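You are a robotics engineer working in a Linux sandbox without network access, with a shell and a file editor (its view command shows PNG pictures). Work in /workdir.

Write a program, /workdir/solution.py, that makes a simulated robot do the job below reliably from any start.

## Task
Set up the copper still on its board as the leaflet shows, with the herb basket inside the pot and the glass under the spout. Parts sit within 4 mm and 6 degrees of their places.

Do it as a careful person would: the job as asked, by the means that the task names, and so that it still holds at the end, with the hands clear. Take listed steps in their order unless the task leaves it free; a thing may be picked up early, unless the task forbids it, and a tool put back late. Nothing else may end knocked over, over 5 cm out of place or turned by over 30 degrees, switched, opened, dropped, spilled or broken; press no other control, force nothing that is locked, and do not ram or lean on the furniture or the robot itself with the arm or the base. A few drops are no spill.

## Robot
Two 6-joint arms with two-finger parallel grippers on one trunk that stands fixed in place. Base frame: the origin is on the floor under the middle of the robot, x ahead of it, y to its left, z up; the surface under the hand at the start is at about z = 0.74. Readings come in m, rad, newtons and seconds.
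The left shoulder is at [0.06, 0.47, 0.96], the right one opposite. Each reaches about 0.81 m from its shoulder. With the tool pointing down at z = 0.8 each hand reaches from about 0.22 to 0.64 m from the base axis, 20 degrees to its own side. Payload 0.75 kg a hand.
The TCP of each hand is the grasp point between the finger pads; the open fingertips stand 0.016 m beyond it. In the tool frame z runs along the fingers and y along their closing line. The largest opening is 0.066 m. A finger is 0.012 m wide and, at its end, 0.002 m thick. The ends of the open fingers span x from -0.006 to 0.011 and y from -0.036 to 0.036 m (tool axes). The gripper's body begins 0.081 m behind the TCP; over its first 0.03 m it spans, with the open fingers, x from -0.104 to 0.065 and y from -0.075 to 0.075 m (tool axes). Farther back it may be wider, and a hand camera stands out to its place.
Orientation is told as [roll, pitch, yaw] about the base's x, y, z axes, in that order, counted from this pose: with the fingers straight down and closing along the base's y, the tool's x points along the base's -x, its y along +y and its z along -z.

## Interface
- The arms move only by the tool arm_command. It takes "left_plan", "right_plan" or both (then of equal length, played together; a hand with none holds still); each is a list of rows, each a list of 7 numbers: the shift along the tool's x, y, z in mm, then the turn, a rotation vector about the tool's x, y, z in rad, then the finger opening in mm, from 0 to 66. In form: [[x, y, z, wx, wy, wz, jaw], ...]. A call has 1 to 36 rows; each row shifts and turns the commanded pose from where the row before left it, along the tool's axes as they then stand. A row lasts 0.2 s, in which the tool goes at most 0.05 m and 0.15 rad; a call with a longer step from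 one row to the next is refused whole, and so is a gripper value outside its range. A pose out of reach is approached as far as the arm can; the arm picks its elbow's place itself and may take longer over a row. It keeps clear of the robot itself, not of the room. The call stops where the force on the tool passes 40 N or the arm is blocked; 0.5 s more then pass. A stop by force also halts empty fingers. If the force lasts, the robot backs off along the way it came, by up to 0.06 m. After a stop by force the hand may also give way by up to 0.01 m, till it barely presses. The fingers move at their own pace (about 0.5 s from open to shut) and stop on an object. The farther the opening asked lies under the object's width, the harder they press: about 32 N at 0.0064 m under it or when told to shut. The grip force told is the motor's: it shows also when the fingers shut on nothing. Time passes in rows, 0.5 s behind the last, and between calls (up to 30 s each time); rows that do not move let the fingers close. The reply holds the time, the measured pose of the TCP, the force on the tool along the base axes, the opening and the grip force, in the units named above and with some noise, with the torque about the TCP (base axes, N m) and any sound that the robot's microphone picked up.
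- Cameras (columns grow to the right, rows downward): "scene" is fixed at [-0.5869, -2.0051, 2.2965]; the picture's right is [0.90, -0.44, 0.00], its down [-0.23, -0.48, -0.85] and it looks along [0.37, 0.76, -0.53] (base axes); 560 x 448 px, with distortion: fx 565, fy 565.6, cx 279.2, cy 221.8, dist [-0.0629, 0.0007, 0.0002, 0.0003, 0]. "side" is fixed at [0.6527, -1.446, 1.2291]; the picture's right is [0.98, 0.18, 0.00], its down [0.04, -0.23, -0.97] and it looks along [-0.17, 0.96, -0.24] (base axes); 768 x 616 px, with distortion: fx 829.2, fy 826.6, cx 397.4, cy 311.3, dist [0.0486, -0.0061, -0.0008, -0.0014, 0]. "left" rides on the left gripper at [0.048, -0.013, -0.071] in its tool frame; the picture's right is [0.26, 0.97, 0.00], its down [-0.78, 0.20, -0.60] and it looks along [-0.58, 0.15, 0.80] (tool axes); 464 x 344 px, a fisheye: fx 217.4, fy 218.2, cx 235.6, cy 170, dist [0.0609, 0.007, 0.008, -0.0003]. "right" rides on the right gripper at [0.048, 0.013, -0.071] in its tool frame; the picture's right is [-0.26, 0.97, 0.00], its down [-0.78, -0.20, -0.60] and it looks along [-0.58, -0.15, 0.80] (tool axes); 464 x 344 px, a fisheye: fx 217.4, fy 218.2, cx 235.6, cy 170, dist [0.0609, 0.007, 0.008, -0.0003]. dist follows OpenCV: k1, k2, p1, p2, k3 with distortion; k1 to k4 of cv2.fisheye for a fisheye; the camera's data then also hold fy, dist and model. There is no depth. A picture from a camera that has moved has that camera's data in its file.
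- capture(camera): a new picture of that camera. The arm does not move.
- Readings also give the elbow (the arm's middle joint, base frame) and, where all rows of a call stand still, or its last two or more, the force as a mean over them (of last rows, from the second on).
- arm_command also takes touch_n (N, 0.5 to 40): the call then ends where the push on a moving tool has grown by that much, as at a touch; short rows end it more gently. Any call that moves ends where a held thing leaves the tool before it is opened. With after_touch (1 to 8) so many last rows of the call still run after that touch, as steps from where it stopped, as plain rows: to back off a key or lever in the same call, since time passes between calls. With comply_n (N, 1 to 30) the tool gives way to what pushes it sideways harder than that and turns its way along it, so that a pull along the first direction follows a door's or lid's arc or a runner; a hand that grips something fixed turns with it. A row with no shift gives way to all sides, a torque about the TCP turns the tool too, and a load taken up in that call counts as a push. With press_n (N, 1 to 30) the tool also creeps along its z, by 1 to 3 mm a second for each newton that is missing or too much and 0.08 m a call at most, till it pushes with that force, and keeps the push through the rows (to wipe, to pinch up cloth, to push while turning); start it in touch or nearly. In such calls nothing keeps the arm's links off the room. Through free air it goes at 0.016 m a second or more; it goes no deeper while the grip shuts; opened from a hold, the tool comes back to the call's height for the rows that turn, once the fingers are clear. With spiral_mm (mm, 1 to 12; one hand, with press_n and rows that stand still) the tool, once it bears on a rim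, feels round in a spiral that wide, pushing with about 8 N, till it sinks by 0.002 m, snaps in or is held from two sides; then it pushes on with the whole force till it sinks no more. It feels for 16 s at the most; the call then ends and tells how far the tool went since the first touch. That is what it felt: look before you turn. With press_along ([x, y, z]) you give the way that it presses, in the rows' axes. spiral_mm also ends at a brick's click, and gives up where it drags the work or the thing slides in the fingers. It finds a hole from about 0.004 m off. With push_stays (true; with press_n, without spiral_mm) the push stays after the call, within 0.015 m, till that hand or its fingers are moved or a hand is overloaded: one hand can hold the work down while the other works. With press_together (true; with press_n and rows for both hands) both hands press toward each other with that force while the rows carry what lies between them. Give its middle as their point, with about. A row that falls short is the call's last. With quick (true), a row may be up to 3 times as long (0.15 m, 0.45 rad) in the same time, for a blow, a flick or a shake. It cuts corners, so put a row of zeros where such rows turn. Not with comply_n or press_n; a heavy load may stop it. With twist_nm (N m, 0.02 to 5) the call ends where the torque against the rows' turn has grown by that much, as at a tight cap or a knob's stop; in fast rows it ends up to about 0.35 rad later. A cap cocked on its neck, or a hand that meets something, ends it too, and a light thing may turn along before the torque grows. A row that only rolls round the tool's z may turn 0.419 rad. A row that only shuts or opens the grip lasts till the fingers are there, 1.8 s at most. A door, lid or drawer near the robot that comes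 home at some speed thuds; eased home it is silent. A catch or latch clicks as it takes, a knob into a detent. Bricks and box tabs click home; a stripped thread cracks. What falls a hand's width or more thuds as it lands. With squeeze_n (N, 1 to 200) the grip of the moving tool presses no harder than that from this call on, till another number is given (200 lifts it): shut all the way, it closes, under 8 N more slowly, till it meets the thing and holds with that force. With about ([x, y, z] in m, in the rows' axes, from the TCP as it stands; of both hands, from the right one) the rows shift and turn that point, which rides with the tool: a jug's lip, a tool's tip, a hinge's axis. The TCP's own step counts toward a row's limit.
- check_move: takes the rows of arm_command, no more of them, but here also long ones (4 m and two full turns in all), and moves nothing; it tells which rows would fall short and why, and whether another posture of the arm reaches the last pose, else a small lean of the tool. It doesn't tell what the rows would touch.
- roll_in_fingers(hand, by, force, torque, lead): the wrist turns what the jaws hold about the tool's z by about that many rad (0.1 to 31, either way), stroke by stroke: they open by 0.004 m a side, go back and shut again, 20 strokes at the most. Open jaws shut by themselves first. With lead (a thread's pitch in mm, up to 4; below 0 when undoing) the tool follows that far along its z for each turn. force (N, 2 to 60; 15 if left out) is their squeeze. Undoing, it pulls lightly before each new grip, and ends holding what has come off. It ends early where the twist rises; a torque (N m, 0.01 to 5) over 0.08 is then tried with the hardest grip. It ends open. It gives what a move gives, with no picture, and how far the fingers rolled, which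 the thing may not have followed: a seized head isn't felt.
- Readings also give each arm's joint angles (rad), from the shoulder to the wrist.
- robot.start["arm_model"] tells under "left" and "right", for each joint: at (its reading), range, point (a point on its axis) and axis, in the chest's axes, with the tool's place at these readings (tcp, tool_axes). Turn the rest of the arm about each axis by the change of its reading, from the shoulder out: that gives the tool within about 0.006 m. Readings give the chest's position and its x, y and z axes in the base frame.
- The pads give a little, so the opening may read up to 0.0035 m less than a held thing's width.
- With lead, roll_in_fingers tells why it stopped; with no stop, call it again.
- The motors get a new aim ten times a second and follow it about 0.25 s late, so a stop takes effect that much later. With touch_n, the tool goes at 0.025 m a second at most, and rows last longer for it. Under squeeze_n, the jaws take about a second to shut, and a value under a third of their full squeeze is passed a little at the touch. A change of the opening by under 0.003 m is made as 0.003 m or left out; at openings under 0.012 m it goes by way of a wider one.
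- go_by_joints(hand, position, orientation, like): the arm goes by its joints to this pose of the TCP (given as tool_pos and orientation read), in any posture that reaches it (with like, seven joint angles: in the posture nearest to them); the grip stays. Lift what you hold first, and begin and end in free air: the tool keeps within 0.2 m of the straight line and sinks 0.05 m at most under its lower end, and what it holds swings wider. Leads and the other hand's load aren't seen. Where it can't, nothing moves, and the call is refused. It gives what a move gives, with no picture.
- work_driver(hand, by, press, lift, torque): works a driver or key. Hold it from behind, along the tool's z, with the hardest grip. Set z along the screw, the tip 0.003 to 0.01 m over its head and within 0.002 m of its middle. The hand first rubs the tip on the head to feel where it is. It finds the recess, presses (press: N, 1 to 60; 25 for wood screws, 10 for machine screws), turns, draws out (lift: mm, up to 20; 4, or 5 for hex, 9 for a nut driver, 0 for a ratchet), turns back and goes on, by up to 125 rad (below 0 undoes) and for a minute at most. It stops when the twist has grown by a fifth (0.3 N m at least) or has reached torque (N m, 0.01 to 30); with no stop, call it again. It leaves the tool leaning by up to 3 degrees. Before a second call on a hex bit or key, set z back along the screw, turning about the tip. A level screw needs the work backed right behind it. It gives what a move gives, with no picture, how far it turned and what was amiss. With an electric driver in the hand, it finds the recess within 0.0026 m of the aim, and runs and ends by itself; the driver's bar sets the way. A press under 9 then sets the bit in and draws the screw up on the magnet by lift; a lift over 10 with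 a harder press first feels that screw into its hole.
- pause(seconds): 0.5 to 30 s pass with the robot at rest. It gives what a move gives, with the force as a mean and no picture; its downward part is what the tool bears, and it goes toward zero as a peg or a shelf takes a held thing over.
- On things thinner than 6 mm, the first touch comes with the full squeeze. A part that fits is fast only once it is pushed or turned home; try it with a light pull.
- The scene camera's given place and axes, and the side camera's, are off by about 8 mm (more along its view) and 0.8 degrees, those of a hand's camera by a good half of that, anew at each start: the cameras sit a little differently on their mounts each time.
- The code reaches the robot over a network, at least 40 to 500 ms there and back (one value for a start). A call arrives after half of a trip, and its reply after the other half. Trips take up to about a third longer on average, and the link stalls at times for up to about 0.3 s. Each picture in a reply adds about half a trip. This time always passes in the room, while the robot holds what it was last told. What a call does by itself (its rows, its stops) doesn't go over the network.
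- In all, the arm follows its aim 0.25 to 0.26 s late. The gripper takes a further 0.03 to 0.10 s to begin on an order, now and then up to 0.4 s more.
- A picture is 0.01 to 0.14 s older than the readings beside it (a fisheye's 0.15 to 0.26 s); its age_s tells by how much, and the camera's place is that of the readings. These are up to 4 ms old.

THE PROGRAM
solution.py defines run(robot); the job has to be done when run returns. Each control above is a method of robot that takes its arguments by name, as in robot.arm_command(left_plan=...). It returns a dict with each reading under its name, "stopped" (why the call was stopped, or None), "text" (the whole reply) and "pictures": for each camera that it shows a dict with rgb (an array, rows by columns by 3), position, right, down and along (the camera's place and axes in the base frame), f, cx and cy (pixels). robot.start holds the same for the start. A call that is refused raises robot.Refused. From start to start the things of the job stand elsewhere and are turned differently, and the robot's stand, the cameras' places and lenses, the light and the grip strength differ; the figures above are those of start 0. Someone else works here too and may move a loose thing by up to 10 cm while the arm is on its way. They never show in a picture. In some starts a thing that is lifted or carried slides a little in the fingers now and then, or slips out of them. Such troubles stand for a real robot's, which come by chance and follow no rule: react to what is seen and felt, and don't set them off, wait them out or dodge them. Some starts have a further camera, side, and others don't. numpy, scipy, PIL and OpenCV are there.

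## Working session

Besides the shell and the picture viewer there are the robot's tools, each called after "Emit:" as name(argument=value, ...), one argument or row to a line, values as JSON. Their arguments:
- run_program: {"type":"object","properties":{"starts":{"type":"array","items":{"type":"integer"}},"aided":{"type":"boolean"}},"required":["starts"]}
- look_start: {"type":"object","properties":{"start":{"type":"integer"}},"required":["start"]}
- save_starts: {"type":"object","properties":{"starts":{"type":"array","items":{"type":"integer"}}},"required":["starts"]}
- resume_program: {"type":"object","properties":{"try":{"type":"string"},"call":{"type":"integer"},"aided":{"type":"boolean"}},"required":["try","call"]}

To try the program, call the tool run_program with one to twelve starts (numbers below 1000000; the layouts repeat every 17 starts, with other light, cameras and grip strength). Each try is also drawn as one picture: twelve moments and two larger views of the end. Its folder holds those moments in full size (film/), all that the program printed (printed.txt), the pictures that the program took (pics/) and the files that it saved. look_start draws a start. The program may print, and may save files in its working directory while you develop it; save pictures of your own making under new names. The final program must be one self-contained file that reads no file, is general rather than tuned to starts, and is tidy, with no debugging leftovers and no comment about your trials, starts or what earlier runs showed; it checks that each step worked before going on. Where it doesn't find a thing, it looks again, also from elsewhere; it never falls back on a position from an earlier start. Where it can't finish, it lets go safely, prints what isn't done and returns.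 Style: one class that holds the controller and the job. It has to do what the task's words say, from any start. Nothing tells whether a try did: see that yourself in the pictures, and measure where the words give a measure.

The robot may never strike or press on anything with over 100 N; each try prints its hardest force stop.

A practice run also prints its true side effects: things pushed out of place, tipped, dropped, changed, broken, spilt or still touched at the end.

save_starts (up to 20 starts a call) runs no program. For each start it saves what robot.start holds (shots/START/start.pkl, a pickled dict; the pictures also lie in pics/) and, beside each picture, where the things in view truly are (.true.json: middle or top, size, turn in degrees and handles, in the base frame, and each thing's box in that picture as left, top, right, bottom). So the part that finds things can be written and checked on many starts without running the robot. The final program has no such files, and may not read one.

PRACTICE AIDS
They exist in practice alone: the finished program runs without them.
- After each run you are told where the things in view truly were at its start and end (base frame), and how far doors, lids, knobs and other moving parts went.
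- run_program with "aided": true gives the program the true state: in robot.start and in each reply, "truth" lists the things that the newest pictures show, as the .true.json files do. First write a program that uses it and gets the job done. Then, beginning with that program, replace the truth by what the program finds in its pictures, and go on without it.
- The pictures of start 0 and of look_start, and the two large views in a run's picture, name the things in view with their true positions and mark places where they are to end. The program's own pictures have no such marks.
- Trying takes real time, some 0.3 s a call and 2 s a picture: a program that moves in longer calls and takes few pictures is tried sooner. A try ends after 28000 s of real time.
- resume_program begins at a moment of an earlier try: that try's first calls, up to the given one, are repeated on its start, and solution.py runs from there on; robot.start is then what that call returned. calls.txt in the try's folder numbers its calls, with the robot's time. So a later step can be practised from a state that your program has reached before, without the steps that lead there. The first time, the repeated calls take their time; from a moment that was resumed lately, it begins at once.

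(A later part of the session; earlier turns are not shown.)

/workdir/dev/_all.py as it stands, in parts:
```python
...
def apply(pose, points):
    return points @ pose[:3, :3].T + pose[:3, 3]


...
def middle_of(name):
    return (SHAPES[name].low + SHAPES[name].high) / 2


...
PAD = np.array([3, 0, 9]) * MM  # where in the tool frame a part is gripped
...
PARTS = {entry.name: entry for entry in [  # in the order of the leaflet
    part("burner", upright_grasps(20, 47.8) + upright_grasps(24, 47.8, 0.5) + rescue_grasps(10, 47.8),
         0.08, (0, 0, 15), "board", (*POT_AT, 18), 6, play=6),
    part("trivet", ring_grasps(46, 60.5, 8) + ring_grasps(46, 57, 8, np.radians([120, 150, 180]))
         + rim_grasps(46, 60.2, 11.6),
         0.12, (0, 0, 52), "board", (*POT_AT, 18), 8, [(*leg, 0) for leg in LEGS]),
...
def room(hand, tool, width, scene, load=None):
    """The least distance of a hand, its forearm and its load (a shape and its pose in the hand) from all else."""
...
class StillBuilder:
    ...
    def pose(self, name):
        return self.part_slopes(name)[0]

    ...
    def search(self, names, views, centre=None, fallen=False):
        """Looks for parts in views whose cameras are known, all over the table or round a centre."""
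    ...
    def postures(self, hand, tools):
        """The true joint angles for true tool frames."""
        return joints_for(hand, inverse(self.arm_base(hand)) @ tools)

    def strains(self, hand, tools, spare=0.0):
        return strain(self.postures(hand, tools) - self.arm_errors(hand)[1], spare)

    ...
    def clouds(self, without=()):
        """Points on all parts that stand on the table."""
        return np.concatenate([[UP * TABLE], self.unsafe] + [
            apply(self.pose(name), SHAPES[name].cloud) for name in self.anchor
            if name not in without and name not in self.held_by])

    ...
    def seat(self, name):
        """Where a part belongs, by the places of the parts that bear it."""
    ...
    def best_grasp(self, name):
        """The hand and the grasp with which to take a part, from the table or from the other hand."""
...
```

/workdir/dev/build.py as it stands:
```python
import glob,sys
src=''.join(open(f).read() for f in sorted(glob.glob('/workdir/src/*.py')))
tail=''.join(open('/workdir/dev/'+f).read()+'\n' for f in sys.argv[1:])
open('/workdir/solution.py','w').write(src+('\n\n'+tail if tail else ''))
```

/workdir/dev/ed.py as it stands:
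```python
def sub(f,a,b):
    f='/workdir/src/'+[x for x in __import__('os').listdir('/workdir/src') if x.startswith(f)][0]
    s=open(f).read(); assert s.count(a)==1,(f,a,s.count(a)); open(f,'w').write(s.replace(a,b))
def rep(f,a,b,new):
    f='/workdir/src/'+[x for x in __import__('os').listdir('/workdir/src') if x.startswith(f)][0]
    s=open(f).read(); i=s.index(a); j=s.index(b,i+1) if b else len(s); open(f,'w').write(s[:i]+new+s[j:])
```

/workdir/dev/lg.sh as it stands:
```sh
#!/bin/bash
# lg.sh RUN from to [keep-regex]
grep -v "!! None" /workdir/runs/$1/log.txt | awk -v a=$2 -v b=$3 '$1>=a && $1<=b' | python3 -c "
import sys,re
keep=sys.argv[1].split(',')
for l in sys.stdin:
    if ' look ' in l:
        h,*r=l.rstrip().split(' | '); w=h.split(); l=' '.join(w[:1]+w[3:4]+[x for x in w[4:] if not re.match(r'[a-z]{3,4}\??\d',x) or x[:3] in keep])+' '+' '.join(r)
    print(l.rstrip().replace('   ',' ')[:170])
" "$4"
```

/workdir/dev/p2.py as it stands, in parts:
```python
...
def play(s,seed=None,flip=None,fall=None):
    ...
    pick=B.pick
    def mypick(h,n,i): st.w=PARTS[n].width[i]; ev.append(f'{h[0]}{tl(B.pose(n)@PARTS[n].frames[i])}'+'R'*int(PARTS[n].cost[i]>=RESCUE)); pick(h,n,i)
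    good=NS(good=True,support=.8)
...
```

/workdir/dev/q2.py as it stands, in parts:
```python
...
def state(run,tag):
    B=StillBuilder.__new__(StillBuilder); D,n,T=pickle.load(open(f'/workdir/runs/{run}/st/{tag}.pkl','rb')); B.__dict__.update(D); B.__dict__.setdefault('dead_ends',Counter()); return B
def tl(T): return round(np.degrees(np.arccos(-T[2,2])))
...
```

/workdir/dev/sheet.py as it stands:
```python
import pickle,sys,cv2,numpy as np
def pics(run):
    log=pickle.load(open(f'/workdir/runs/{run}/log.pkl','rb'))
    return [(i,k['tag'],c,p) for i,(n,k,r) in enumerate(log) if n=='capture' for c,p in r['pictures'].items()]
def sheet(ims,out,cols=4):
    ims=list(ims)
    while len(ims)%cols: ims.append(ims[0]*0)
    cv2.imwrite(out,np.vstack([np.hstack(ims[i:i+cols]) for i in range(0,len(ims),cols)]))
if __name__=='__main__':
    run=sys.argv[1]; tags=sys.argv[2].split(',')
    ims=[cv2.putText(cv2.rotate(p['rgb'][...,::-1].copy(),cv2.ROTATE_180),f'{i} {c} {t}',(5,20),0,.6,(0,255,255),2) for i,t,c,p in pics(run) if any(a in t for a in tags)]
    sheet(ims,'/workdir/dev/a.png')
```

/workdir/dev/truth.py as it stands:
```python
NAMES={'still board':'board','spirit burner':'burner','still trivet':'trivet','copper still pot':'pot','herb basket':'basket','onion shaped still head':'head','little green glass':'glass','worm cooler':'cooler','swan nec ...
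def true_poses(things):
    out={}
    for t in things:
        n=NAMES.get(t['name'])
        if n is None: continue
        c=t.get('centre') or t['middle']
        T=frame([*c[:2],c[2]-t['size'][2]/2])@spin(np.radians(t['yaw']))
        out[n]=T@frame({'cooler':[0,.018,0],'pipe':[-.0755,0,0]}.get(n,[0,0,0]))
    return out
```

```bash
cd /workdir/dev; export OMP_NUM_THREADS=1 OPENBLAS_NUM_THREADS=1; (python p2.py 0 1 2 3 4 5 6 7 8 > /tmp/p2a_old.txt 2>&1 &  python p2.py 9 10 11 12 13 14 15 16 > /tmp/p2b_old.txt 2>&1; wait); cat /tmp/p2a_old.txt /tmp/p2b_old.txt | sed 's/bur.*| pip/pip/'; cat > th1.py <<'EOF'
import re,glob
for f in sorted(glob.glob('/workdir/runs/02[2456]_*/log.txt')):
    L=open(f).read().split('\n'); out=[]
    for i,l in enumerate(L):
        if re.search('LET_GO \w+ thermometer',l):
            b=[x for x in L[i-3:i] if ' look ' in x][-1]; a=[x for x in L[i:i+9] if ' look ' in x][:2]
            g=lambda x:(re.search(r'seat (\([^)]*\))',x) or [0,''])[1]+' '+re.search(r'lean ([\d.]+)',x)[1]+'/'+(re.search(r'tilt (\d+)',x) or [0,'?'])[1]
            try: out.append(g(b)+' > '+g(a[-1]))
            except: pass
    print(f.split('/')[-2],' || '.join(out))
EOF
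python th1.py
```

```text
Traceback (most recent call last):
  File "/workdir/dev/p2.py", line 78, in <module>
    else: play(*map(int,a.split(':')))
          ~~~~^^^^^^^^^^^^^^^^^^^^^^^^
  File "/workdir/dev/p2.py", line 6, in play
    B=builder(s); ev=[]; note=''
  File "/workdir/dev/p1.py", line 3, in builder
    B=StillBuilder(NS(start=pickle.load(open(f'shots/{s}/start.pkl','rb'))))
                                        ~~~~^^^^^^^^^^^^^^^^^^^^^^^^^^^^^
FileNotFoundError: [Errno 2] No such file or directory: 'shots/0/start.pkl'
Traceback (most recent call last):
  File "/workdir/dev/p2.py", line 78, in <module>
    else: play(*map(int,a.split(':')))
          ~~~~^^^^^^^^^^^^^^^^^^^^^^^^
  File "/workdir/dev/p2.py", line 6, in play
    B=builder(s); ev=[]; note=''
  File "/workdir/dev/p1.py", line 3, in builder
    B=StillBuilder(NS(start=pickle.load(open(f'shots/{s}/start.pkl','rb'))))
                                        ~~~~^^^^^^^^^^^^^^^^^^^^^^^^^^^^^
FileNotFoundError: [Errno 2] No such file or directory: 'shots/9/start.pkl'
022_start20 
022_start22 (-0.4 -0.3 1.5) 0.2/0 > (-0.6 -0.5 0.6) 0.8/0
022_start26 (-0.3 -0.0 0.5) 0.4/1 > (0.7 -0.2 0.4) 0.1/0
022_start28 (-0.0 0.4 0.4) 0.3/1 > (-1.3 -0.1 0.2) 2.1/0
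022_start30 (0.7 -0.2 1.5) 0.4/0 > (0.6 0.0 0.5) 0.4/0
022_start32 (-0.3 0.9 0.6) 0.3/1 > (0.4 1.6 0.6) 4.8/4 || (-0.2 -1.0 0.8) 0.4/1 > (-0.0 -1.6 0.4) 5.6/5 || (-0.3 0.8 -0.8) 0.4/6 > (0.3 0.9 0.8) 4.5/6 || (-0.3 -0.2 0.9) 0.0/7 > (0.7 -0.5 0.9) 6.2/7 || (0.9 -0.2 0.5) 0.3/1 > (1.0 0.0 0.4) 0.4/0
022_start33 (1.7 0.1 0.9) 0.4/1 > (1.8 0.9 0.6) 0.7/0
022_start38 (0.6 -0.7 1.0) 0.5/2 > (1.6 -0.4 0.4) 0.2/0
024_start48 
024_start49 
024_start50 (1.4 -0.6 0.7) 0.2/1 > (1.9 -0.8 0.8) 7.0/7 || (0.2 -1.2 0.5) 0.6/1 > (0.4 -1.1 0.4) 6.2/7 || (0.1 -0.9 0.5) 0.2/1 > (0.4 -1.4 0.4) 4.4/5 || (-0.2 -0.6 0.5) 0.2/0 > (-0.0 -0.7 0.5) 2.3/3
024_start51 (0.3 0.2 0.5) 0.6/1 > (0.4 0.1 0.4) 0.3/0
024_start52 
024_start53 (0.5 -0.3 0.9) 0.2/0 > (-0.4 -0.5 -1.1) 7.0/0 || (1.6 -0.3 0.1) 0.5/2 > (1.3 -0.5 0.5) 5.4/7 || (0.8 0.4 -0.7) 0.3/5 > (1.6 0.3 0.4) 4.6/6 || (-0.4 -0.1 0.9) 0.2/0 > (-0.2 -0.4 0.8) 2.2/3
024_start54 (0.9 0.6 0.7) 0.4/0 > (0.1 0.8 0.7) 0.9/0
024_start58 (0.6 -0.5 0.6) 0.2/1 > (-0.3 -0.7 -0.2) 3.9/0 || (0.1 -1.0 -0.7) 0.3/5 > (0.0 -1.1 0.7) 3.9/5 || (-0.0 -1.2 0.5) 0.5/1 > (0.4 -1.5 -0.0) 2.1/0
025_start55 (1.0 0.4 0.6) 0.4/1 > (1.3 0.9 0.5) 0.8/0
025_start56 
025_start57 
025_start59 (0.4 0.4 0.8) 0.6/2 > (0.9 0.5 0.6) 3.4/4
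025_start60 
025_start61 (0.5 0.3 0.7) 0.5/1 > (0.9 0.6 0.8) 3.8/5
025_start62 
025_start75 (-0.8 -0.3 0.5) 0.7/1 > (-0.7 -0.7 0.0) 2.6/0
026_start107 (0.3 1.0 -1.5) 0.2/1 > (0.4 1.0 -0.0) 0.0/180
026_start56 (0.4 -0.0 1.8) 0.2/0 > (0.2 -0.2 0.7) 0.8/0
026_start68 
026_start72 (-0.5 0.4 0.7) 0.8/1 > (-0.3 0.7 0.8) 0.1/0
026_start73 (0.7 -0.5 0.4) 0.4/2 > (2.2 -0.1 0.3) 5.0/5 || (-0.4 0.1 0.8) 0.2/1 > (-0.5 0.2 0.7) 0.9/0
026_start77 
026_start78 (1.1 0.0 0.6) 0.6/1 > (1.5 0.0 0.6) 4.8/5 || (1.1 0.0 0.9) 0.6/1 > (1.4 -0.9 0.7) 6.5/6 || (-0.3 0.6 0.8) 0.3/0 > (-0.5 0.9 0.7) 4.3/3 || (1.3 0.8 0.7) 0.3/0 > (1.0 0.1 0.2) 4.9/4 || (-0.1 0.2 0.5) 0.3/0 > (-0.0 0.1 0.3) 1.2/0
026_start90 /workdir/dev/th1.py:5: SyntaxWarning: invalid escape sequence '\w'
  if re.search('LET_GO \w+ thermometer',l):
```

```bash
cd /workdir; export OMP_NUM_THREADS=1 OPENBLAS_NUM_THREADS=1; (python dev/p2.py 0 1 2 3 4 5 6 7 8 > /tmp/p2a_old.txt 2>&1 &  python dev/p2.py 9 10 11 12 13 14 15 16 > /tmp/p2b_old.txt 2>&1; wait); cat /tmp/p2a_old.txt /tmp/p2b_old.txt | sed 's/bur.*| pip/pip/'
```

```text
Still running in the background as job /tmp/bash_jobs.1000/8e09694cc638 (pid 12286).
```

```bash
cat /tmp/bash_jobs.1000/8e09694cc638/rc 2>/dev/null; cat /tmp/p2a_old.txt /tmp/p2b_old.txt | sed 's/bur.*| pip/pip/'; pgrep -af p2.py
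```

```text
0
0 None  42s pip r45 | the r60 |
1 None  31s pip r38 | the r30 |
2 None  70s pip r90 | the l60 |
3 None  73s pip r23 | the r53 |
4 None  113s pip r23 l90 | the r60 |
5 None  88s pip r15 l82 | the r8 l90 |
6 None  40s pip r38 | the r52 |
7 None  71s pip r82 | the r68 |
8 None  58s pip r75 | the r52 |
9 None  47s pip r90 | the l68 |
10 None  68s pip r52 | the r68 |
11 None  39s pip r30 | the r38 |
12 None  37s pip r68 | the r60 |
13 None  34s pip r45 | the r60 |
14 None  35s pip r30 | the r45 |
15 None  31s pip r45 | the r60 |
16 None  35s pip r75 | the r60 |
```

```bash
cd /workdir/dev; export OMP_NUM_THREADS=1 OPENBLAS_NUM_THREADS=1; python e28.py; sed -i "s/ev.append(f'{h\[0\]}{tl(B.pose(n)@PARTS\[n\].frames\[i\])}'+'R'\*int(PARTS\[n\].cost\[i\]>=RESCUE))/ev.append(f'{h[0]}{tl(B.pose(n)@PARTS[n].frames[i])}'+'R'*int(PARTS[n].cost[i]>=RESCUE)+(str(np.round(apply(B.pose(n),middle_of(n)),2)) if n in B.held_by else ''))/" p2.py; cd ..; (timeout 500 python dev/p2.py 4 > /tmp/a.txt 2>&1 &  timeout 500 python dev/p2.py 5 > /tmp/b.txt 2>&1; wait); cat /tmp/a.txt /tmp/b.txt
```

```text
4 None  108s bur l60 | tri l0 r38 | pot l15 r45 | bas l75 | hea l82 L25 | gla l38 | coo r30 | pip r75 | the r60 |
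5 None  88s bur l60 | tri l45 | pot l82 | bas l68 | hea l82 | gla l38 | coo r45 | pip r15 l68[ 0.42 -0.11  0.88] | the r8 l90[ 0.42 -0.11  0.95] |
```

```bash
cd /workdir/dev; export OMP_NUM_THREADS=1 OPENBLAS_NUM_THREADS=1; cat > z15.py <<'EOF'
from q2 import *
import lib
for run in sys.argv[1:]:
    B=state(run,'pipe'); bw=B.best_way
    def spy(name,holds):
        w=bw(name,holds); print(run,'cost',round(w.cost,2),w.hand,None if w.stopover is None else apply(w.stopover,middle_of(name)))
        if w.stopover is None:
            T=B.seat(name)@holds[w.hand][0][w.hold]; print('  take',holds[w.hand][2][w.hold],'strain',B.strains(w.hand,T),'room',room(w.hand,T,.02,B.clouds([name])),B.postures(w.hand,T))
        return w
    B.best_way=spy; h,n,i=B.best_grasp('pipe'); T=B.pose(n)@PARTS[n].frames[i]; print('  grasp',tl(T),apply(PARTS[n].frames[i],PAD),B.strains(h,T),room(h,T,.03,B.clouds([n])),B.postures(h,T))
EOF
python z15.py 026_start72 022_start38 025_start55 026_start56 026_start73 026_start107
```

```text
026_start72 cost 3.43 right None
  take 1.521069944481307 strain 1.0892668568607864 room 0.029281334637000014 [ 1.08  0.86  0.8  -1.32  1.34 -1.55]
  grasp 75 [0.05 0.   0.12] 0.7862651734276611 0.03 [0.01 1.06 0.98 1.33 1.46 1.11]
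022_start38 cost 3.53 right None
  take 1.5292056878517037 strain 1.137414879323181 room 0.03 [ 1.07  0.86  0.79 -1.32  1.34 -1.55]
  grasp 75 [0.05 0.   0.12] 0.792235447451866 0.03 [0.01 1.06 0.98 1.34 1.45 1.11]
025_start55 cost 3.55 right None
  take 1.5461497618073687 strain 1.1465023338041385 room 0.029281334637000014 [ 1.08  0.86  0.79 -1.32  1.34 -1.55]
  grasp 75 [0.05 0.   0.12] 0.8031242273524019 0.03 [0.01 1.06 0.98 1.33 1.45 1.11]
026_start56 cost 3.96 right [ 0.33 -0.11  0.88]
  grasp 15 [0.05 0.   0.12] 0.037888932921221016 0.03 [ 0.43  0.69  1.18 -0.21  1.11 -1.43]
026_start73 cost 4.02 right [ 0.33 -0.11  0.88]
  grasp 15 [0.05 0.   0.12] 0.0318498250553258 0.03 [0.29 0.67 1.21 0.18 1.06 1.4 ]
026_start107 cost 3.92 right [ 0.42 -0.11  0.88]
  grasp 15 [0.05 0.   0.12] 0.14760287719293202 0.03 [ 0.27  0.74  1.06  0.26  1.24 -1.78]
```

```bash
cd /workdir; python dev/build.py tail_log.py; awk 'length>120' src/*.py | head; cat dev/cfg.py
```

```text
CFG.update(wall=3000)
```

Emit:
run_program(
  starts=[106,124,102,103,104,105,108,109,110,111,112,113],
  aided=true,
)

```text
start 106: the simulator could not run this start; take another

start 124: the program ran to its end; ended at 2327 s after 952 calls; force stops 5, the hardest at 40 N; side effects: hs swan on the floor; picture: runs/027_start124/film.png
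truly, at the start (base frame, m): still board middle [0.546, 0.04, 0.798], turned 176.0 degrees; spirit burner middle [0.332, 0.143, 0.761], turned -32.0 degrees; still trivet middle [0.306, 0.375, 0.773], turned 33.0 degrees; copper still pot middle [0.545, 0.291, 0.792], turned -71.0 degrees; herb basket middle [0.699, 0.274, 0.772], turned -146.0 degrees; onion shaped still head middle [0.646, 0.506, 0.791], turned 121.0 degrees; little green glass middle [0.349, -0.111, 0.767], turned -49.0 degrees; worm cooler middle [0.402, -0.396, 0.788], turned -2.0 degrees; swan neck pipe middle [0.595, -0.295, 0.82], turned -66.0 degrees; dial thermometer middle [0.483, -0.321, 0.761], turned 4.0 degrees; thermometer holder middle [0.465, -0.185, 0.753], turned -90.0 degrees; pipe rest middle [0.597, -0.299, 0.791], turned -66.0 degrees
truly, at the end (base frame, m): still board middle [0.546, 0.04, 0.798], turned 176.0 degrees; spirit burner middle [0.623, 0.016, 0.779], turned 23.0 degrees; still trivet middle [0.624, 0.016, 0.791], turned 176.0 degrees; copper still pot middle [0.624, 0.015, 0.868], turned -50.0 degrees; herb basket middle [0.623, 0.016, 0.914], turned 166.0 degrees; onion shaped still head middle [0.603, 0.035, 0.959], turned 113.0 degrees; little green glass middle [0.468, 0.102, 0.785], turned -42.0 degrees; worm cooler middle [0.464, 0.045, 0.888], turned 177.0 degrees; swan neck pipe middle [0.234, -0.195, 0.013], turned -139.0 degrees; dial thermometer middle [0.354, -0.021, 0.75], turned -71.0 degrees
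Trouble with the trivet: the left arm was stopped: stopped in row 4 (left hand): the force on the tool passed its limit at 40 N (the readings are from after the stop); the commanded pose is now the measured one
Trouble with the trivet: the left arm was stopped: stopped in row 4 (left hand): the force on the tool passed its limit at 40 N (the readings are from after the stop); the commanded pose is now the measured one
Trouble with the trivet: the left arm was stopped: stopped in row 3 (left hand): the force on the tool passed its limit at 40 N (the readings are from after the stop); the commanded pose is now the measured one
Trouble with the thermometer: the thermometer is not where it was
Trouble with the thermometer: the pipe seems to have moved
Trouble with the thermometer: the right arm finds no free way
Trouble with the pipe: the head seems to have moved
Trouble with the head: the fingers did not close on the head
Trouble with the head: the head is not where it was
Trouble with the head: the basket seems to have moved
Trouble with the head: the basket is not where it was
Giving up: the basket or its seat is nowhere to be seen
Not in place: basket, head, pipe, thermometer
home: 5 wall 3399

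start 102: the program ran to its end; ended at 982 s after 485 calls; force stops 0; side effects: none; picture: runs/027_start102/film.png
truly, at the start (base frame, m): still board middle [0.473, -0.024, 0.798], turned -165.0 degrees; spirit burner middle [0.437, 0.195, 0.761], turned -146.0 degrees; still trivet middle [0.335, 0.319, 0.773], turned -83.0 degrees; copper still pot middle [0.519, 0.336, 0.792], turned -175.0 degrees; herb basket middle [0.747, 0.358, 0.772], turned -114.0 degrees; onion shaped still head middle [0.662, 0.183, 0.791], turned -108.0 degrees; little green glass middle [0.349, -0.209, 0.767], turned -179.0 degrees; worm cooler middle [0.421, -0.415, 0.788], turned -83.0 degrees; swan neck pipe middle [0.545, -0.334, 0.82], turned -86.0 degrees; dial thermometer middle [0.636, -0.303, 0.761], turned 118.0 degrees; thermometer holder middle [0.465, -0.285, 0.753], turned -90.0 degrees; pipe rest middle [0.546, -0.338, 0.791], turned -86.0 degrees
truly, at the end (base frame, m): still board middle [0.473, -0.024, 0.798], turned -164.0 degrees; spirit burner middle [0.553, -0.019, 0.779], turned 98.0 degrees; still trivet middle [0.552, -0.02, 0.791], turned -44.0 degrees; copper still pot middle [0.552, -0.02, 0.868], turned -156.0 degrees; herb basket middle [0.552, -0.02, 0.914], turned -151.0 degrees; onion shaped still head middle [0.552, -0.021, 0.959], turned -131.0 degrees; little green glass middle [0.379, 0.008, 0.785], turned -119.0 degrees; worm cooler middle [0.393, -0.045, 0.888], turned -164.0 degrees; swan neck pipe middle [0.48, -0.041, 0.988], turned -165.0 degrees; dial thermometer middle [0.554, -0.021, 1.057], turned 110.0 degrees; thermometer holder middle [0.465, -0.285, 0.753], turned -90.0 degrees; pipe rest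 middle [0.545, -0.338, 0.791], turned -86.0 degrees
The still is set up.
home: 9 wall 1938

start 103: the simulator could not run this start; take another

start 104: the program ran to its end; ended at 1256 s after 520 calls; force stops 0; side effects: none; picture: runs/027_start104/film.png
truly, at the start (base frame, m): still board middle [0.587, 0.083, 0.798], turned -94.0 degrees; spirit burner middle [0.301, 0.013, 0.761], turned -67.0 degrees; still trivet middle [0.405, 0.436, 0.773], turned 15.0 degrees; copper still pot middle [0.381, 0.198, 0.792], turned 163.0 degrees; herb basket middle [0.555, 0.35, 0.772], turned 126.0 degrees; onion shaped still head middle [0.574, 0.553, 0.791], turned -177.0 degrees; little green glass middle [0.535, -0.396, 0.767], turned -41.0 degrees; worm cooler middle [0.373, -0.269, 0.788], turned -7.0 degrees; swan neck pipe middle [0.59, -0.218, 0.82], turned -78.0 degrees; dial thermometer middle [0.413, -0.122, 0.761], turned 31.0 degrees; thermometer holder middle [0.465, -0.185, 0.753], turned -90.0 degrees; pipe rest middle [0.591, -0.223, 0.791], turned -78.0 degrees
truly, at the end (base frame, m): still board middle [0.587, 0.083, 0.798], turned -94.0 degrees; spirit burner middle [0.611, 0.16, 0.779], turned -20.0 degrees; still trivet middle [0.611, 0.161, 0.791], turned -94.0 degrees; copper still pot middle [0.611, 0.161, 0.868], turned -62.0 degrees; herb basket middle [0.613, 0.16, 0.914], turned -179.0 degrees; onion shaped still head middle [0.612, 0.16, 0.959], turned -138.0 degrees; little green glass middle [0.527, 0.006, 0.785], turned -97.0 degrees; worm cooler middle [0.583, 0.001, 0.888], turned -94.0 degrees; swan neck pipe middle [0.607, 0.085, 0.988], turned -94.0 degrees; dial thermometer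 middle [0.611, 0.161, 1.057], turned 114.0 degrees
Trouble with the burner: the burner is not where it was
The still is set up.
home: 9 wall 2264

start 105: the program ran to its end; ended at 1320 s after 665 calls; force stops 0; side effects: none; picture: runs/027_start105/film.png
truly, at the start (base frame, m): still board middle [0.494, -0.178, 0.798], turned 177.0 degrees; spirit burner middle [0.447, 0.342, 0.761], turned 155.0 degrees; still trivet middle [0.461, 0.215, 0.773], turned -98.0 degrees; copper still pot middle [0.565, 0.023, 0.792], turned -19.0 degrees; herb basket middle [0.305, 0.223, 0.772], turned -101.0 degrees; onion shaped still head middle [0.42, 0.045, 0.791], turned 69.0 degrees; little green glass middle [0.288, 0.03, 0.767], turned 141.0 degrees; worm cooler middle [0.335, -0.469, 0.788], turned -127.0 degrees; swan neck pipe middle [0.539, -0.409, 0.82], turned -93.0 degrees; dial thermometer middle [0.466, -0.448, 0.761], turned -77.0 degrees; thermometer holder middle [0.415, -0.335, 0.753], turned -90.0 degrees; pipe rest middle [0.539, -0.413, 0.791], turned -93.0 degrees
truly, at the end (base frame, m): still board middle [0.494, -0.178, 0.798], turned 177.0 degrees; spirit burner middle [0.572, -0.199, 0.779], turned 159.0 degrees; still trivet middle [0.571, -0.201, 0.791], turned 177.0 degrees; copper still pot middle [0.57, -0.202, 0.868], turned -79.0 degrees; herb basket middle [0.57, -0.202, 0.914], turned -127.0 degrees; onion shaped still head middle [0.57, -0.202, 0.959], turned 58.0 degrees; little green glass middle [0.415, -0.118, 0.785], turned -65.0 degrees; worm cooler middle [0.412, -0.173, 0.888], turned 176.0 degrees; swan neck pipe middle [0.496, -0.197, 0.988], turned 176.0 degrees; dial thermometer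 middle [0.571, -0.203, 1.057], turned 167.0 degrees; thermometer holder middle [0.415, -0.335, 0.753], turned -90.0 degrees; pipe rest middle [0.539, -0.413, 0.791], turned -93.0 degrees
Trouble with the burner: the head seems to have moved
The still is set up.
home: 9 wall 2404

start 108: the program ran to its end; ended at 1213 s after 593 calls; force stops 0; side effects: none; picture: runs/027_start108/film.png
truly, at the start (base frame, m): still board middle [0.487, -0.122, 0.798], turned -86.0 degrees; spirit burner middle [0.561, 0.362, 0.761], turned 150.0 degrees; still trivet middle [0.354, 0.275, 0.773], turned 8.0 degrees; copper still pot middle [0.533, 0.155, 0.792], turned -4.0 degrees; herb basket middle [0.313, 0.073, 0.772], turned 103.0 degrees; onion shaped still head middle [0.698, 0.218, 0.791], turned 40.0 degrees; little green glass middle [0.415, 0.097, 0.767], turned 156.0 degrees; worm cooler middle [0.468, -0.506, 0.788], turned 167.0 degrees; swan neck pipe middle [0.607, -0.425, 0.82], turned -97.0 degrees; dial thermometer middle [0.385, -0.354, 0.761], turned 55.0 degrees; thermometer holder middle [0.465, -0.335, 0.753], turned -90.0 degrees
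truly, at the end (base frame, m): still board middle [0.488, -0.123, 0.798], turned -86.0 degrees; spirit burner middle [0.5, -0.044, 0.779], turned 94.0 degrees; still trivet middle [0.5, -0.044, 0.791], turned 34.0 degrees; copper still pot middle [0.499, -0.044, 0.868], turned 17.0 degrees; herb basket middle [0.499, -0.045, 0.914], turned 57.0 degrees; onion shaped still head middle [0.5, -0.043, 0.959], turned -33.0 degrees; little green glass middle [0.438, -0.208, 0.785], turned 82.0 degrees; worm cooler middle [0.494, -0.204, 0.888], turned -86.0 degrees; swan neck pipe middle [0.505, -0.118, 0.988], turned -86.0 degrees; dial thermometer middle [0.499, -0.041, 1.057], turned 142.0 degrees; thermometer holder middle [0.465, -0.335, 0.753], turned -90.0 degrees
Trouble with the pot: the pot has turned in the fingers
The still is set up.
home: 9 wall 2297

start 109: the simulator could not run this start; take another

start 110: the program ran to its end; ended at 1090 s after 504 calls; force stops 0; side effects: none; picture: runs/027_start110/film.png
truly, at the start (base frame, m): still board middle [0.442, -0.005, 0.798], turned 177.0 degrees; spirit burner middle [0.393, 0.255, 0.761], turned -26.0 degrees; still trivet middle [0.318, 0.365, 0.773], turned -165.0 degrees; copper still pot middle [0.579, 0.311, 0.792], turned -1.0 degrees; herb basket middle [0.636, 0.195, 0.772], turned -70.0 degrees; onion shaped still head middle [0.61, 0.492, 0.791], turned 93.0 degrees; little green glass middle [0.318, -0.146, 0.767], turned -106.0 degrees; worm cooler middle [0.43, -0.37, 0.788], turned -110.0 degrees; swan neck pipe middle [0.587, -0.234, 0.82], turned -74.0 degrees; dial thermometer middle [0.387, -0.218, 0.761], turned 173.0 degrees; thermometer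 holder middle [0.465, -0.185, 0.753], turned -90.0 degrees; short divider middle [0.4, 0.973, 0.771], turned -90.0 degrees; pipe rest middle [0.589, -0.239, 0.791], turned -74.0 degrees; short divider middle [0.4, 1.01, 0.771], turned -90.0 degrees; mould peg middle [0.545, 0.973, 0.782], turned -90.0 degrees; short divider middle [0.4, 1.047, 0.771], turned -90.0 degrees
truly, at the end (base frame, m): still board middle [0.443, -0.006, 0.798], turned 176.0 degrees; spirit burner middle [0.521, -0.03, 0.779], turned -161.0 degrees; still trivet middle [0.521, -0.029, 0.791], turned -64.0 degrees; copper still pot middle [0.521, -0.03, 0.868], turned -2.0 degrees; herb basket middle [0.521, -0.03, 0.914], turned -42.0 degrees; onion shaped still head middle [0.521, -0.031, 0.959], turned 81.0 degrees; little green glass middle [0.364, 0.053, 0.785], turned -107.0 degrees; worm cooler middle [0.362, -0.001, 0.888], turned 177.0 degrees; swan neck pipe middle [0.445, -0.025, 0.988], turned 176.0 degrees; dial thermometer middle [0.521, -0.031, 1.057], turned 98.0 degrees
The still is set up.
home: 9 wall 2035

start 111: the program ran to its end; ended at 1100 s after 533 calls; force stops 0; side effects: none; picture: runs/027_start111/film.png
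truly, at the start (base frame, m): still board middle [0.559, -0.046, 0.798], turned -113.0 degrees; spirit burner middle [0.368, -0.056, 0.761], turned 48.0 degrees; still trivet middle [0.316, 0.365, 0.773], turned 20.0 degrees; copper still pot middle [0.337, 0.214, 0.792], turned 77.0 degrees; herb basket middle [0.458, 0.394, 0.772], turned -63.0 degrees; onion shaped still head middle [0.576, 0.33, 0.791], turned -19.0 degrees; little green glass middle [0.36, -0.338, 0.767], turned -22.0 degrees; worm cooler middle [0.467, -0.491, 0.788], turned 11.0 degrees; swan neck pipe middle [0.6, -0.36, 0.82], turned -81.0 degrees; dial thermometer middle [0.32, -0.134, 0.761], turned -92.0 degrees; thermometer holder middle [0.465, -0.285, 0.753], turned -90.0 degrees
truly, at the end (base frame, m): still board middle [0.559, -0.046, 0.798], turned -113.0 degrees; spirit burner middle [0.606, 0.02, 0.779], turned 115.0 degrees; still trivet middle [0.606, 0.018, 0.791], turned 127.0 degrees; copper still pot middle [0.608, 0.018, 0.868], turned 152.0 degrees; herb basket middle [0.608, 0.018, 0.914], turned 166.0 degrees; onion shaped still head middle [0.608, 0.018, 0.959], turned -113.0 degrees; little green glass middle [0.476, -0.101, 0.785], turned 135.0 degrees; worm cooler middle [0.528, -0.122, 0.888], turned -112.0 degrees; swan neck pipe middle [0.577, -0.052, 0.988], turned -113.0 degrees; dial thermometer middle [0.607, 0.018, 1.057], turned -56.0 degrees; thermometer holder middle [0.465, -0.285, 0.753], turned -90.0 degrees
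Trouble with the pot: the left arm finds no free way
The still is set up.
home: 9 wall 2099

start 112: the program ran to its end; ended at 1157 s after 470 calls; force stops 0; side effects: none; picture: runs/027_start112/film.png
truly, at the start (base frame, m): still board middle [0.454, -0.006, 0.798], turned 85.0 degrees; spirit burner middle [0.295, 0.16, 0.761], turned 70.0 degrees; still trivet middle [0.337, 0.321, 0.773], turned 123.0 degrees; copper still pot middle [0.515, 0.323, 0.792], turned -156.0 degrees; herb basket middle [0.422, 0.47, 0.772], turned 51.0 degrees; onion shaped still head middle [0.661, 0.133, 0.791], turned -153.0 degrees; little green glass middle [0.301, -0.063, 0.767], turned -118.0 degrees; worm cooler middle [0.371, -0.381, 0.788], turned 88.0 degrees; swan neck pipe middle [0.562, -0.354, 0.82], turned -98.0 degrees; dial thermometer middle [0.63, -0.023, 0.761], turned 12.0 degrees; thermometer holder middle [0.465, -0.235, 0.753], turned -90.0 degrees
truly, at the end (base frame, m): still board middle [0.454, -0.006, 0.798], turned 85.0 degrees; spirit burner middle [0.43, -0.082, 0.779], turned 63.0 degrees; still trivet middle [0.43, -0.083, 0.791], turned -35.0 degrees; copper still pot middle [0.429, -0.083, 0.868], turned 127.0 degrees; herb basket middle [0.429, -0.083, 0.914], turned -93.0 degrees; onion shaped still head middle [0.43, -0.082, 0.959], turned 138.0 degrees; little green glass middle [0.516, 0.07, 0.785], turned -34.0 degrees; worm cooler middle [0.462, 0.076, 0.888], turned 86.0 degrees; swan neck pipe middle [0.437, -0.006, 0.988], turned 85.0 degrees; dial thermometer middle [0.43, -0.081, 1.057], turned -62.0 degrees; thermometer holder middle [0.465, -0.235, 0.753], turned -90.0 degrees; pipe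 rest middle [0.561, -0.358, 0.791], turned -97.0 degrees
The still is set up.
home: 9 wall 2095

start 113: the program ran to its end; ended at 1725 s after 765 calls; force stops 0; side effects: none; picture: runs/027_start113/film.png
truly, at the start (base frame, m): still board middle [0.426, -0.076, 0.798], turned 2.0 degrees; spirit burner middle [0.36, 0.083, 0.761], turned 1.0 degrees; still trivet middle [0.325, 0.24, 0.773], turned -90.0 degrees; copper still pot middle [0.523, 0.109, 0.792], turned 95.0 degrees; herb basket middle [0.383, 0.411, 0.772], turned 58.0 degrees; onion shaped still head middle [0.611, 0.323, 0.791], turned 167.0 degrees; little green glass middle [0.661, -0.285, 0.767], turned -116.0 degrees; worm cooler middle [0.461, -0.456, 0.788], turned 88.0 degrees; swan neck pipe middle [0.58, -0.351, 0.82], turned -90.0 degrees; dial thermometer middle [0.653, -0.179, 0.761], turned -85.0 degrees; thermometer holder middle [0.465, -0.285, 0.753], turned -90.0 degrees; pipe rest middle [0.58, -0.355, 0.791], turned -90.0 degrees
truly, at the end (base frame, m): still board middle [0.426, -0.076, 0.798], turned 2.0 degrees; spirit burner middle [0.348, -0.06, 0.779], turned -54.0 degrees; still trivet middle [0.348, -0.061, 0.791], turned 2.0 degrees; copper still pot middle [0.346, -0.06, 0.868], turned 71.0 degrees; herb basket middle [0.347, -0.058, 0.914], turned 116.0 degrees; onion shaped still head middle [0.347, -0.059, 0.959], turned 91.0 degrees; little green glass middle [0.509, -0.127, 0.785], turned -65.0 degrees; worm cooler middle [0.508, -0.073, 0.888], turned 1.0 degrees; swan neck pipe middle [0.422, -0.057, 0.988], turned 1.0 degrees; dial thermometer middle [0.345, -0.058, 1.057], turned -44.0 degrees; thermometer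 holder middle [0.465, -0.285, 0.753], turned -90.0 degrees
The still is set up.
home: 9 wall 2934
```

```bash
cd /workdir; ls -d runs/027*; free -m; for r in runs/027*; do tail -1 $r/log.txt; done; grep -n "=====" runs/027_start124/log.txt | tr '\n' ' '; dev/lg.sh 027_start124 590 760 the,pip,hea | cut -c1-150 | grep -v "watch az" | head -120
```

```text
runs/027_start102
runs/027_start103
runs/027_start104
runs/027_start105
runs/027_start106
runs/027_start108
runs/027_start109
runs/027_start110
runs/027_start111
runs/027_start112
runs/027_start113
runs/027_start124
               total        used        free      shared  buff/cache   available
Mem:            3984         342        3692          13         147        3641
Swap:              0           0           0
485 t982 END wall 1938 mem 385
42 t96    drive r 1 err (1.1 1.2 -3.6) 0.5deg F(24.5 3.2 5.1)
520 t1255 END wall 2264 mem 383
665 t1320 END wall 2404 mem 387
2 t2 TOUR
593 t1213 END wall 2297 mem 421
2 t2 TOUR
504 t1090 END wall 2035 mem 419
533 t1100 END wall 2099 mem 387
470 t1157 END wall 2095 mem 427
765 t1725 END wall 2934 mem 427
952 t2326 END wall 3399 mem 417
3:46 t106 ===== burner wall 243 31:86 t237 ===== trivet wall 990 120:192 t462 ===== pot wall 1261 149:230 t541 ===== basket wall 1343 183:274 t616 ===== head wall 1428 218:322 t712 ===== glass wall 1539 248:361 t790 ===== cooler wall 1640 300:451 t964 ===== pipe wall 1909 351:520 t1140 ===== thermometer wall 2181 480:659 t1446 ===== pipe wall 2590 498:673 t1485 ===== head wall 2624 553:718 t1614 ===== basket wall 2748 590 l pipe?36 ther93 grip (0.1 0.7 34.8) w32.3 seat (-1.8 0.6 20.9) lean 1.0 true z1057 tilt 2 d(-0.1 4.0 0.0)
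591 r pipe79 ther91 grip (0.1 0.7 34.8) w32.3 seat (3.9 6.8 20.6) lean 0.9 true z1057 tilt 2 d(0.3 4.0 0.5)
592 l pipe?41 ther91 grip (0.1 0.7 34.8) w32.3 seat (3.9 6.8 20.6) lean 1.0 true z1058 tilt 2 d(0.3 5.0 -0.5)
593 r pipe88 ther90 grip (0.1 0.7 34.8) w32.3 seat (5.5 8.4 21.2) lean 0.9 true z1058 tilt 2 d(0.5 5.0 -0.0)
594 l pipe?45 ther92 grip (0.1 0.7 34.8) w32.3 seat (5.5 8.4 21.2) lean 1.0 true z1058 tilt 2 d(0.5 4.9 -0.1)
595 t1303  drive r 1 err (0.1 1.2 -9.8) 1.3deg F(4.5 4.2 -1.4)
596 t1305  drive r 1 err (0.9 0.2 -9.7) 1.3deg F(1.3 1.4 -3.7)
597 t1306  drive r 1 err (0.5 0.3 -9.0) 1.2deg F(3.7 2.5 -2.8)
598 t1308  drive r 1 err (-1.0 1.8 -9.4) 1.4deg F(-1.1 1.3 -2.1)
599 t1308  MOVED head (1.0 -1.0 1.0) yaw -2.0 tilt 1
599 t1308  MOVED pipe (1.0 -2.0 0.0) yaw 0.0 tilt 14
599 r pipe?42 ther93 grip (0.1 0.7 34.8) w32.3 seat (-2.0 1.2 15.0) lean 1.6 true z1051 tilt 2 d(1.0 4.8 0.7)
600 l pipe?32 ther84 grip (0.1 0.7 34.8) w32.3 seat (-2.1 1.0 14.9) lean 1.7 true z1051 tilt 2 d(0.9 4.6 0.7)
601 r pipe63 ther92 grip (0.1 0.7 34.8) w32.3 seat (-3.1 7.3 15.3) lean 1.6 true z1052 tilt 2 d(1.1 4.4 -0.2)
603 l pipe?29 ther84 grip (0.1 0.7 34.8) w32.3 seat (-2.6 7.1 16.8) lean 1.6 true z1053 tilt 2 d(0.3 4.2 0.4)
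604 t1318  drive r 1 err (-1.3 2.3 -9.7) 1.4deg F(6.8 8.0 -2.0)
605 t1320  drive r 1 err (3.2 -3.3 -10.3) 1.6deg F(0.4 0.4 -3.7)
606 t1322  drive r 1 err (-0.1 0.5 -8.7) 1.3deg F(5.9 5.2 -2.5)
607 t1323  drive r 1 err (-1.2 1.7 -6.5) 1.1deg F(5.4 2.8 -1.6)
608 t1323  MOVED head (-3.0 -7.0 3.0) yaw 1.0 tilt 10
608 t1323  MOVED pipe (-5.0 -11.0 0.0) yaw 0.0 tilt 23
608 r pipe?12 ther96 grip (0.1 0.7 34.8) w32.3 seat (-1.2 0.9 17.5) lean 1.0 true z1054 tilt 1 d(0.6 5.0 0.2)
609 l pipe?28 ther86 grip (0.1 0.8 34.8) w32.3 seat (-1.5 0.8 17.6) lean 1.2 true z1054 tilt 1 d(0.4 4.9 0.3)
610 r pipe?49 ther97 grip (0.1 0.8 34.7) w32.3 seat (-1.5 0.7 17.7) lean 1.1 true z1054 tilt 1 d(0.5 4.8 0.4)
611 l pipe?38 ther86 grip (0.1 0.8 34.7) w32.3 seat (-1.4 0.6 17.7) lean 1.2 true z1054 tilt 1 d(0.5 4.7 0.4)
612 r pipe?51 ther96 grip (0.1 0.8 34.7) w32.3 seat (-1.3 0.6 17.7) lean 1.2 true z1054 tilt 1 d(0.6 4.6 0.4)
613 l pipe?38 ther77 grip (0.1 0.8 34.7) w32.3 seat (-1.3 0.5 17.7) lean 1.2 true z1054 tilt 1 d(0.6 4.5 0.3)
614 r pipe?50 ther97 grip (0.1 0.8 34.7) w32.3 seat (-1.2 0.4 17.8) lean 1.2 true z1054 tilt 1 d(0.7 4.4 0.4)
615 l pipe?43 ther74 grip (0.1 0.8 34.7) w32.3 seat (-1.2 0.4 17.7) lean 1.2 true z1054 tilt 1 d(0.7 4.4 0.4)
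620 r pipe?52 ther96 grip (0.1 0.8 34.7) w32.3 seat (-2.4 0.6 19.3) lean 0.9 true z1055 tilt 1 d(0.5 4.6 1.0)
621 l pipe?44 ther83 grip (0.1 0.8 34.7) w32.3 seat (-2.4 0.5 19.2) lean 0.9 true z1055 tilt 1 d(0.5 4.6 0.9)
624 t1341  drive r 1 err (-3.4 3.1 -4.1) 1.1deg F(3.3 2.2 -2.0)
626 r pipe56 ther96 grip (0.1 0.8 34.7) w32.3 seat (7.0 20.0 18.3) lean 0.8 true z1055 tilt 1 d(1.0 4.4 0.2)
627 l pipe?34 ther83 grip (0.1 0.9 34.7) w32.3 seat (6.9 20.1 18.3) lean 1.0 true z1055 tilt 1 d(0.8 4.5 0.3)
628 r pipe56 ther96 grip (0.1 0.8 34.7) w32.3 seat (5.9 20.7 18.3) lean 0.9 true z1055 tilt 1 d(0.7 4.6 0.5)
630 l pipe?40 ther93 grip (0.1 0.8 34.7) w32.3 seat (5.8 21.2 18.7) lean 0.9 true z1056 tilt 1 d(0.7 5.1 0.0)
630 t1348 FAIL in insert Failure('the pipe seems to have moved')
630 t1348 FAIL in advance Failure('the pipe seems to have moved')
630 t1348 RECOVER
631 t1350 jaw r 0 -> 32.3 F 33.7
632 t1352 jaw l 66 -> 66.0 F 0.0
634 t1360 jaw l 66 -> 66.0 F 0.0
636 t1370  drive r 2 err (0.4 10.8 -5.6) 1.8deg F(1.8 -2.5 -2.1)
636 t1370 LOSE pipe
636 t1370 FIND_AGAIN pipe
638 l head?27 grip (0.1 0.8 34.7) w32.3 lean 2.4 true z1055 tilt 3 d(2.3 2.7 1.9)
640 l head?28 grip (0.1 0.8 34.7) w32.3 lean 2.4 true z1055 tilt 3 d(2.2 2.9 2.3)
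642 t1394  drive l 4 err (-3.8 -2.6 -2.5) 0.2deg F(0.7 -4.5 -0.9)
643 l head?38 grip (0.1 0.8 34.7) w32.3 lean 2.4 true z1055 tilt 3 d(2.0 3.2 2.7)
643 t1394 PUT_AWAY right thermometer
643 t1394 SET_DOWN right thermometer
643 t1394 FAIL in set_down Failure('the right arm finds no free way')
643 t1394 FAIL in put_away Failure('the right arm finds no free way')
643 t1394 FAIL in advance Failure('the right arm finds no free way')
643 t1394 RECOVER
644 t1411 jaw r 0 -> 32.3 F 33.1
645 t1413 jaw l 66 -> 66.0 F 0.1
646 t1419 PUT_AWAY right thermometer
646 t1419 SET_DOWN right thermometer
648 t1431  drive r 2 err (-1.1 -7.7 1.2) 1.6deg F(3.0 6.4 -0.8)
649 r ther63 grip (0.2 0.7 34.9) w32.3 lean 65.2 true z748 tilt 65 d(-15.6 -3.2 12.2)
650 t1433  drive r 1 err (-2.6 -8.5 -4.4) 1.6deg F(-3.3 -4.0 -2.5)
651 t1435  drive r 1 err (-3.0 -6.1 -4.3) 1.6deg F(-3.1 -4.0 -2.1)
652 t1437  drive r 1 err (-2.8 -3.6 -2.6) 1.3deg F(-2.5 -4.9 -1.6)
654 r ther59 grip (0.2 0.6 35.0) w32.3 lean 64.2 true z733 tilt 64 d(-15.2 -2.8 11.4)
655 t1441  drive r 1 err (-3.9 3.7 -1.0) 1.2deg F(4.8 12.6 -4.3)
655 t1441 LET_GO right thermometer
656 t1442 jaw r 46 -> 46.2 F 0.0
657 r ther65 lean 63.6 true z729 tilt 64 d(-15.6 -3.5 11.8)
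658 t1446  drive r 1 err (-4.3 -3.4 -1.0) 1.6deg F(-3.3 -6.9 -0.2)
658 t1446 INSPECT thermometer
659 r ther51 head?35 lean 63.6 true z729 tilt 64 d(-15.3 -3.5 11.5)
659 t1446 ===== pipe wall 2590
659 t1446 PICK right pipe tilt 113 at (52.0 0.0 116.8) from (63.1 3.4 93.2) q (0.5 0.9 1.3 2.4 1.2 -1.1)
661 t1459  drive r 2 err (-1.1 3.8 -7.3) 1.9deg F(-3.9 -2.4 -4.1)
662 r pipe88 head?30 seat (5.2 13.8 11.6) yaw 16.4 lean 23.5 true z910 tilt 23 d(8.8 30.6 21.9)
663 t1462  drive r 1 err (-0.7 6.5 4.5) 0.9deg F(2.4 2.1 1.4)
664 r pipe86 head?32 seat (5.2 14.1 11.6) yaw 16.5 lean 23.6 true z910 tilt 23 d(8.7 30.9 21.8)
664 t1462 FAIL in pick Failure('the head seems to have moved')
664 t1462 FAIL in advance Failure('the head seems to have moved')
664 t1462 RECOVER
665 t1464 jaw l 66 -> 66.0 F 0.0
666 t1466 jaw r 43 -> 43.2 F 0.0
668 t1475  drive r 2 err (0.0 0.6 -8.6) 2.3deg F(3.0 -0.3 -2.9)
669 t1476 jaw l 66 -> 66.0 F 0.2
670 t1478 jaw r 57 -> 57.3 F 0.2
670 t1478 INSPECT head
671 l seat (5.2 14.1 11.6) yaw 16.5 lean 23.6 true z910 tilt 23 d(8.7 30.9 21.9)
673 l pipe92 head76 seat (11.3 30.3 7.8) yaw 22.5 lean 23.6 true z910 tilt 23 d(8.8 31.0 21.7)
673 t1485 ===== head wall 2624
673 t1485 PICK left head tilt 85 at (0.0 0.0 92.0) from (62.5 2.0 91.3) q (0.6 0.8 1.2 2.3 0.4 -2.5)
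674 t1493  drive l 2 err (-0.7 0.1 -5.8) 1.1deg F(0.9 1.1 -4.1)
675 l pipe91 head78 seat (0.4 -0.6 5.0) lean 9.7 true z912 tilt 10 d(4.6 13.3 1.1)
677 l pipe82 head83 seat (0.4 -0.4 4.9) lean 10.0 true z912 tilt 10 d(4.6 13.6 0.9)
679 l pipe79 head88 seat (0.1 -0.0 4.8) lean 10.1 true z912 tilt 10 d(4.3 13.9 0.9)
682 l pipe73 head92 seat (0.1 0.1 4.8) lean 10.1 true z912 tilt 10 d(4.3 14.0 0.9)
683 t1505 jaw l 0 -> 28.3 F 33.0
684 t1506 jaw l 37 -> 37.2 F 0.2
685 t1509 FAIL in pick Failure('the fingers did not close on the head')
685 t1509 FAIL in advance Failure('the fingers did not close on the head')
685 t1509 RECOVER
686 t1511 jaw l 51 -> 51.2 F 0.6
688 t1520 jaw r 66 -> 66.0 F 0.0
688 t1520 PICK left head tilt 85 at (0.0 0.0 92.0) from (62.5 2.0 91.3) q (0.6 0.8 1.2 2.3 0.4 -2.5)
690 t1528  MOVED pipe (-313.0 -185.0 -965.0) yaw 31.0 tilt 98
690 l pipe?16 head?26 seat (0.1 0.1 4.8) lean 10.1 true z908 tilt 30 d(22.3 -15.0 4.9)
691 l pipe?17 head?48 seat (0.1 0.1 4.8) lean 10.1 true z908 tilt 30 d(22.3 -15.0 4.9)
691 t1528 FAIL in pick Lost('the head is not where it was')
691 t1528 FAIL in advance Lost('the head is not where it was')
691 t1528 RECOVER
692 t1531 jaw l 51 -> 51.2 F 0.0
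694 t1540 jaw r 66 -> 66.0 F 0.1
694 t1540 LOSE head
694 t1540 FIND_AGAIN head
696 l
698 l pipe?10
701 l pipe?46
701 t1566 PICK left head tilt 101 at (0.0 0.0 92.0) from (62.1 2.4 91.5) q (0.4 0.9 1.2 2.2 1.1 -2.6)
702 t1575  drive l 1 err (0.9 -0.1 7.3) 0.7deg F(0.9 -0.3 1.3)
703 l pipe?15 head81 seat (-3.6 3.8 7.2) lean 30.1 true z908 tilt 30 d(18.6 -11.3 7.3)
```

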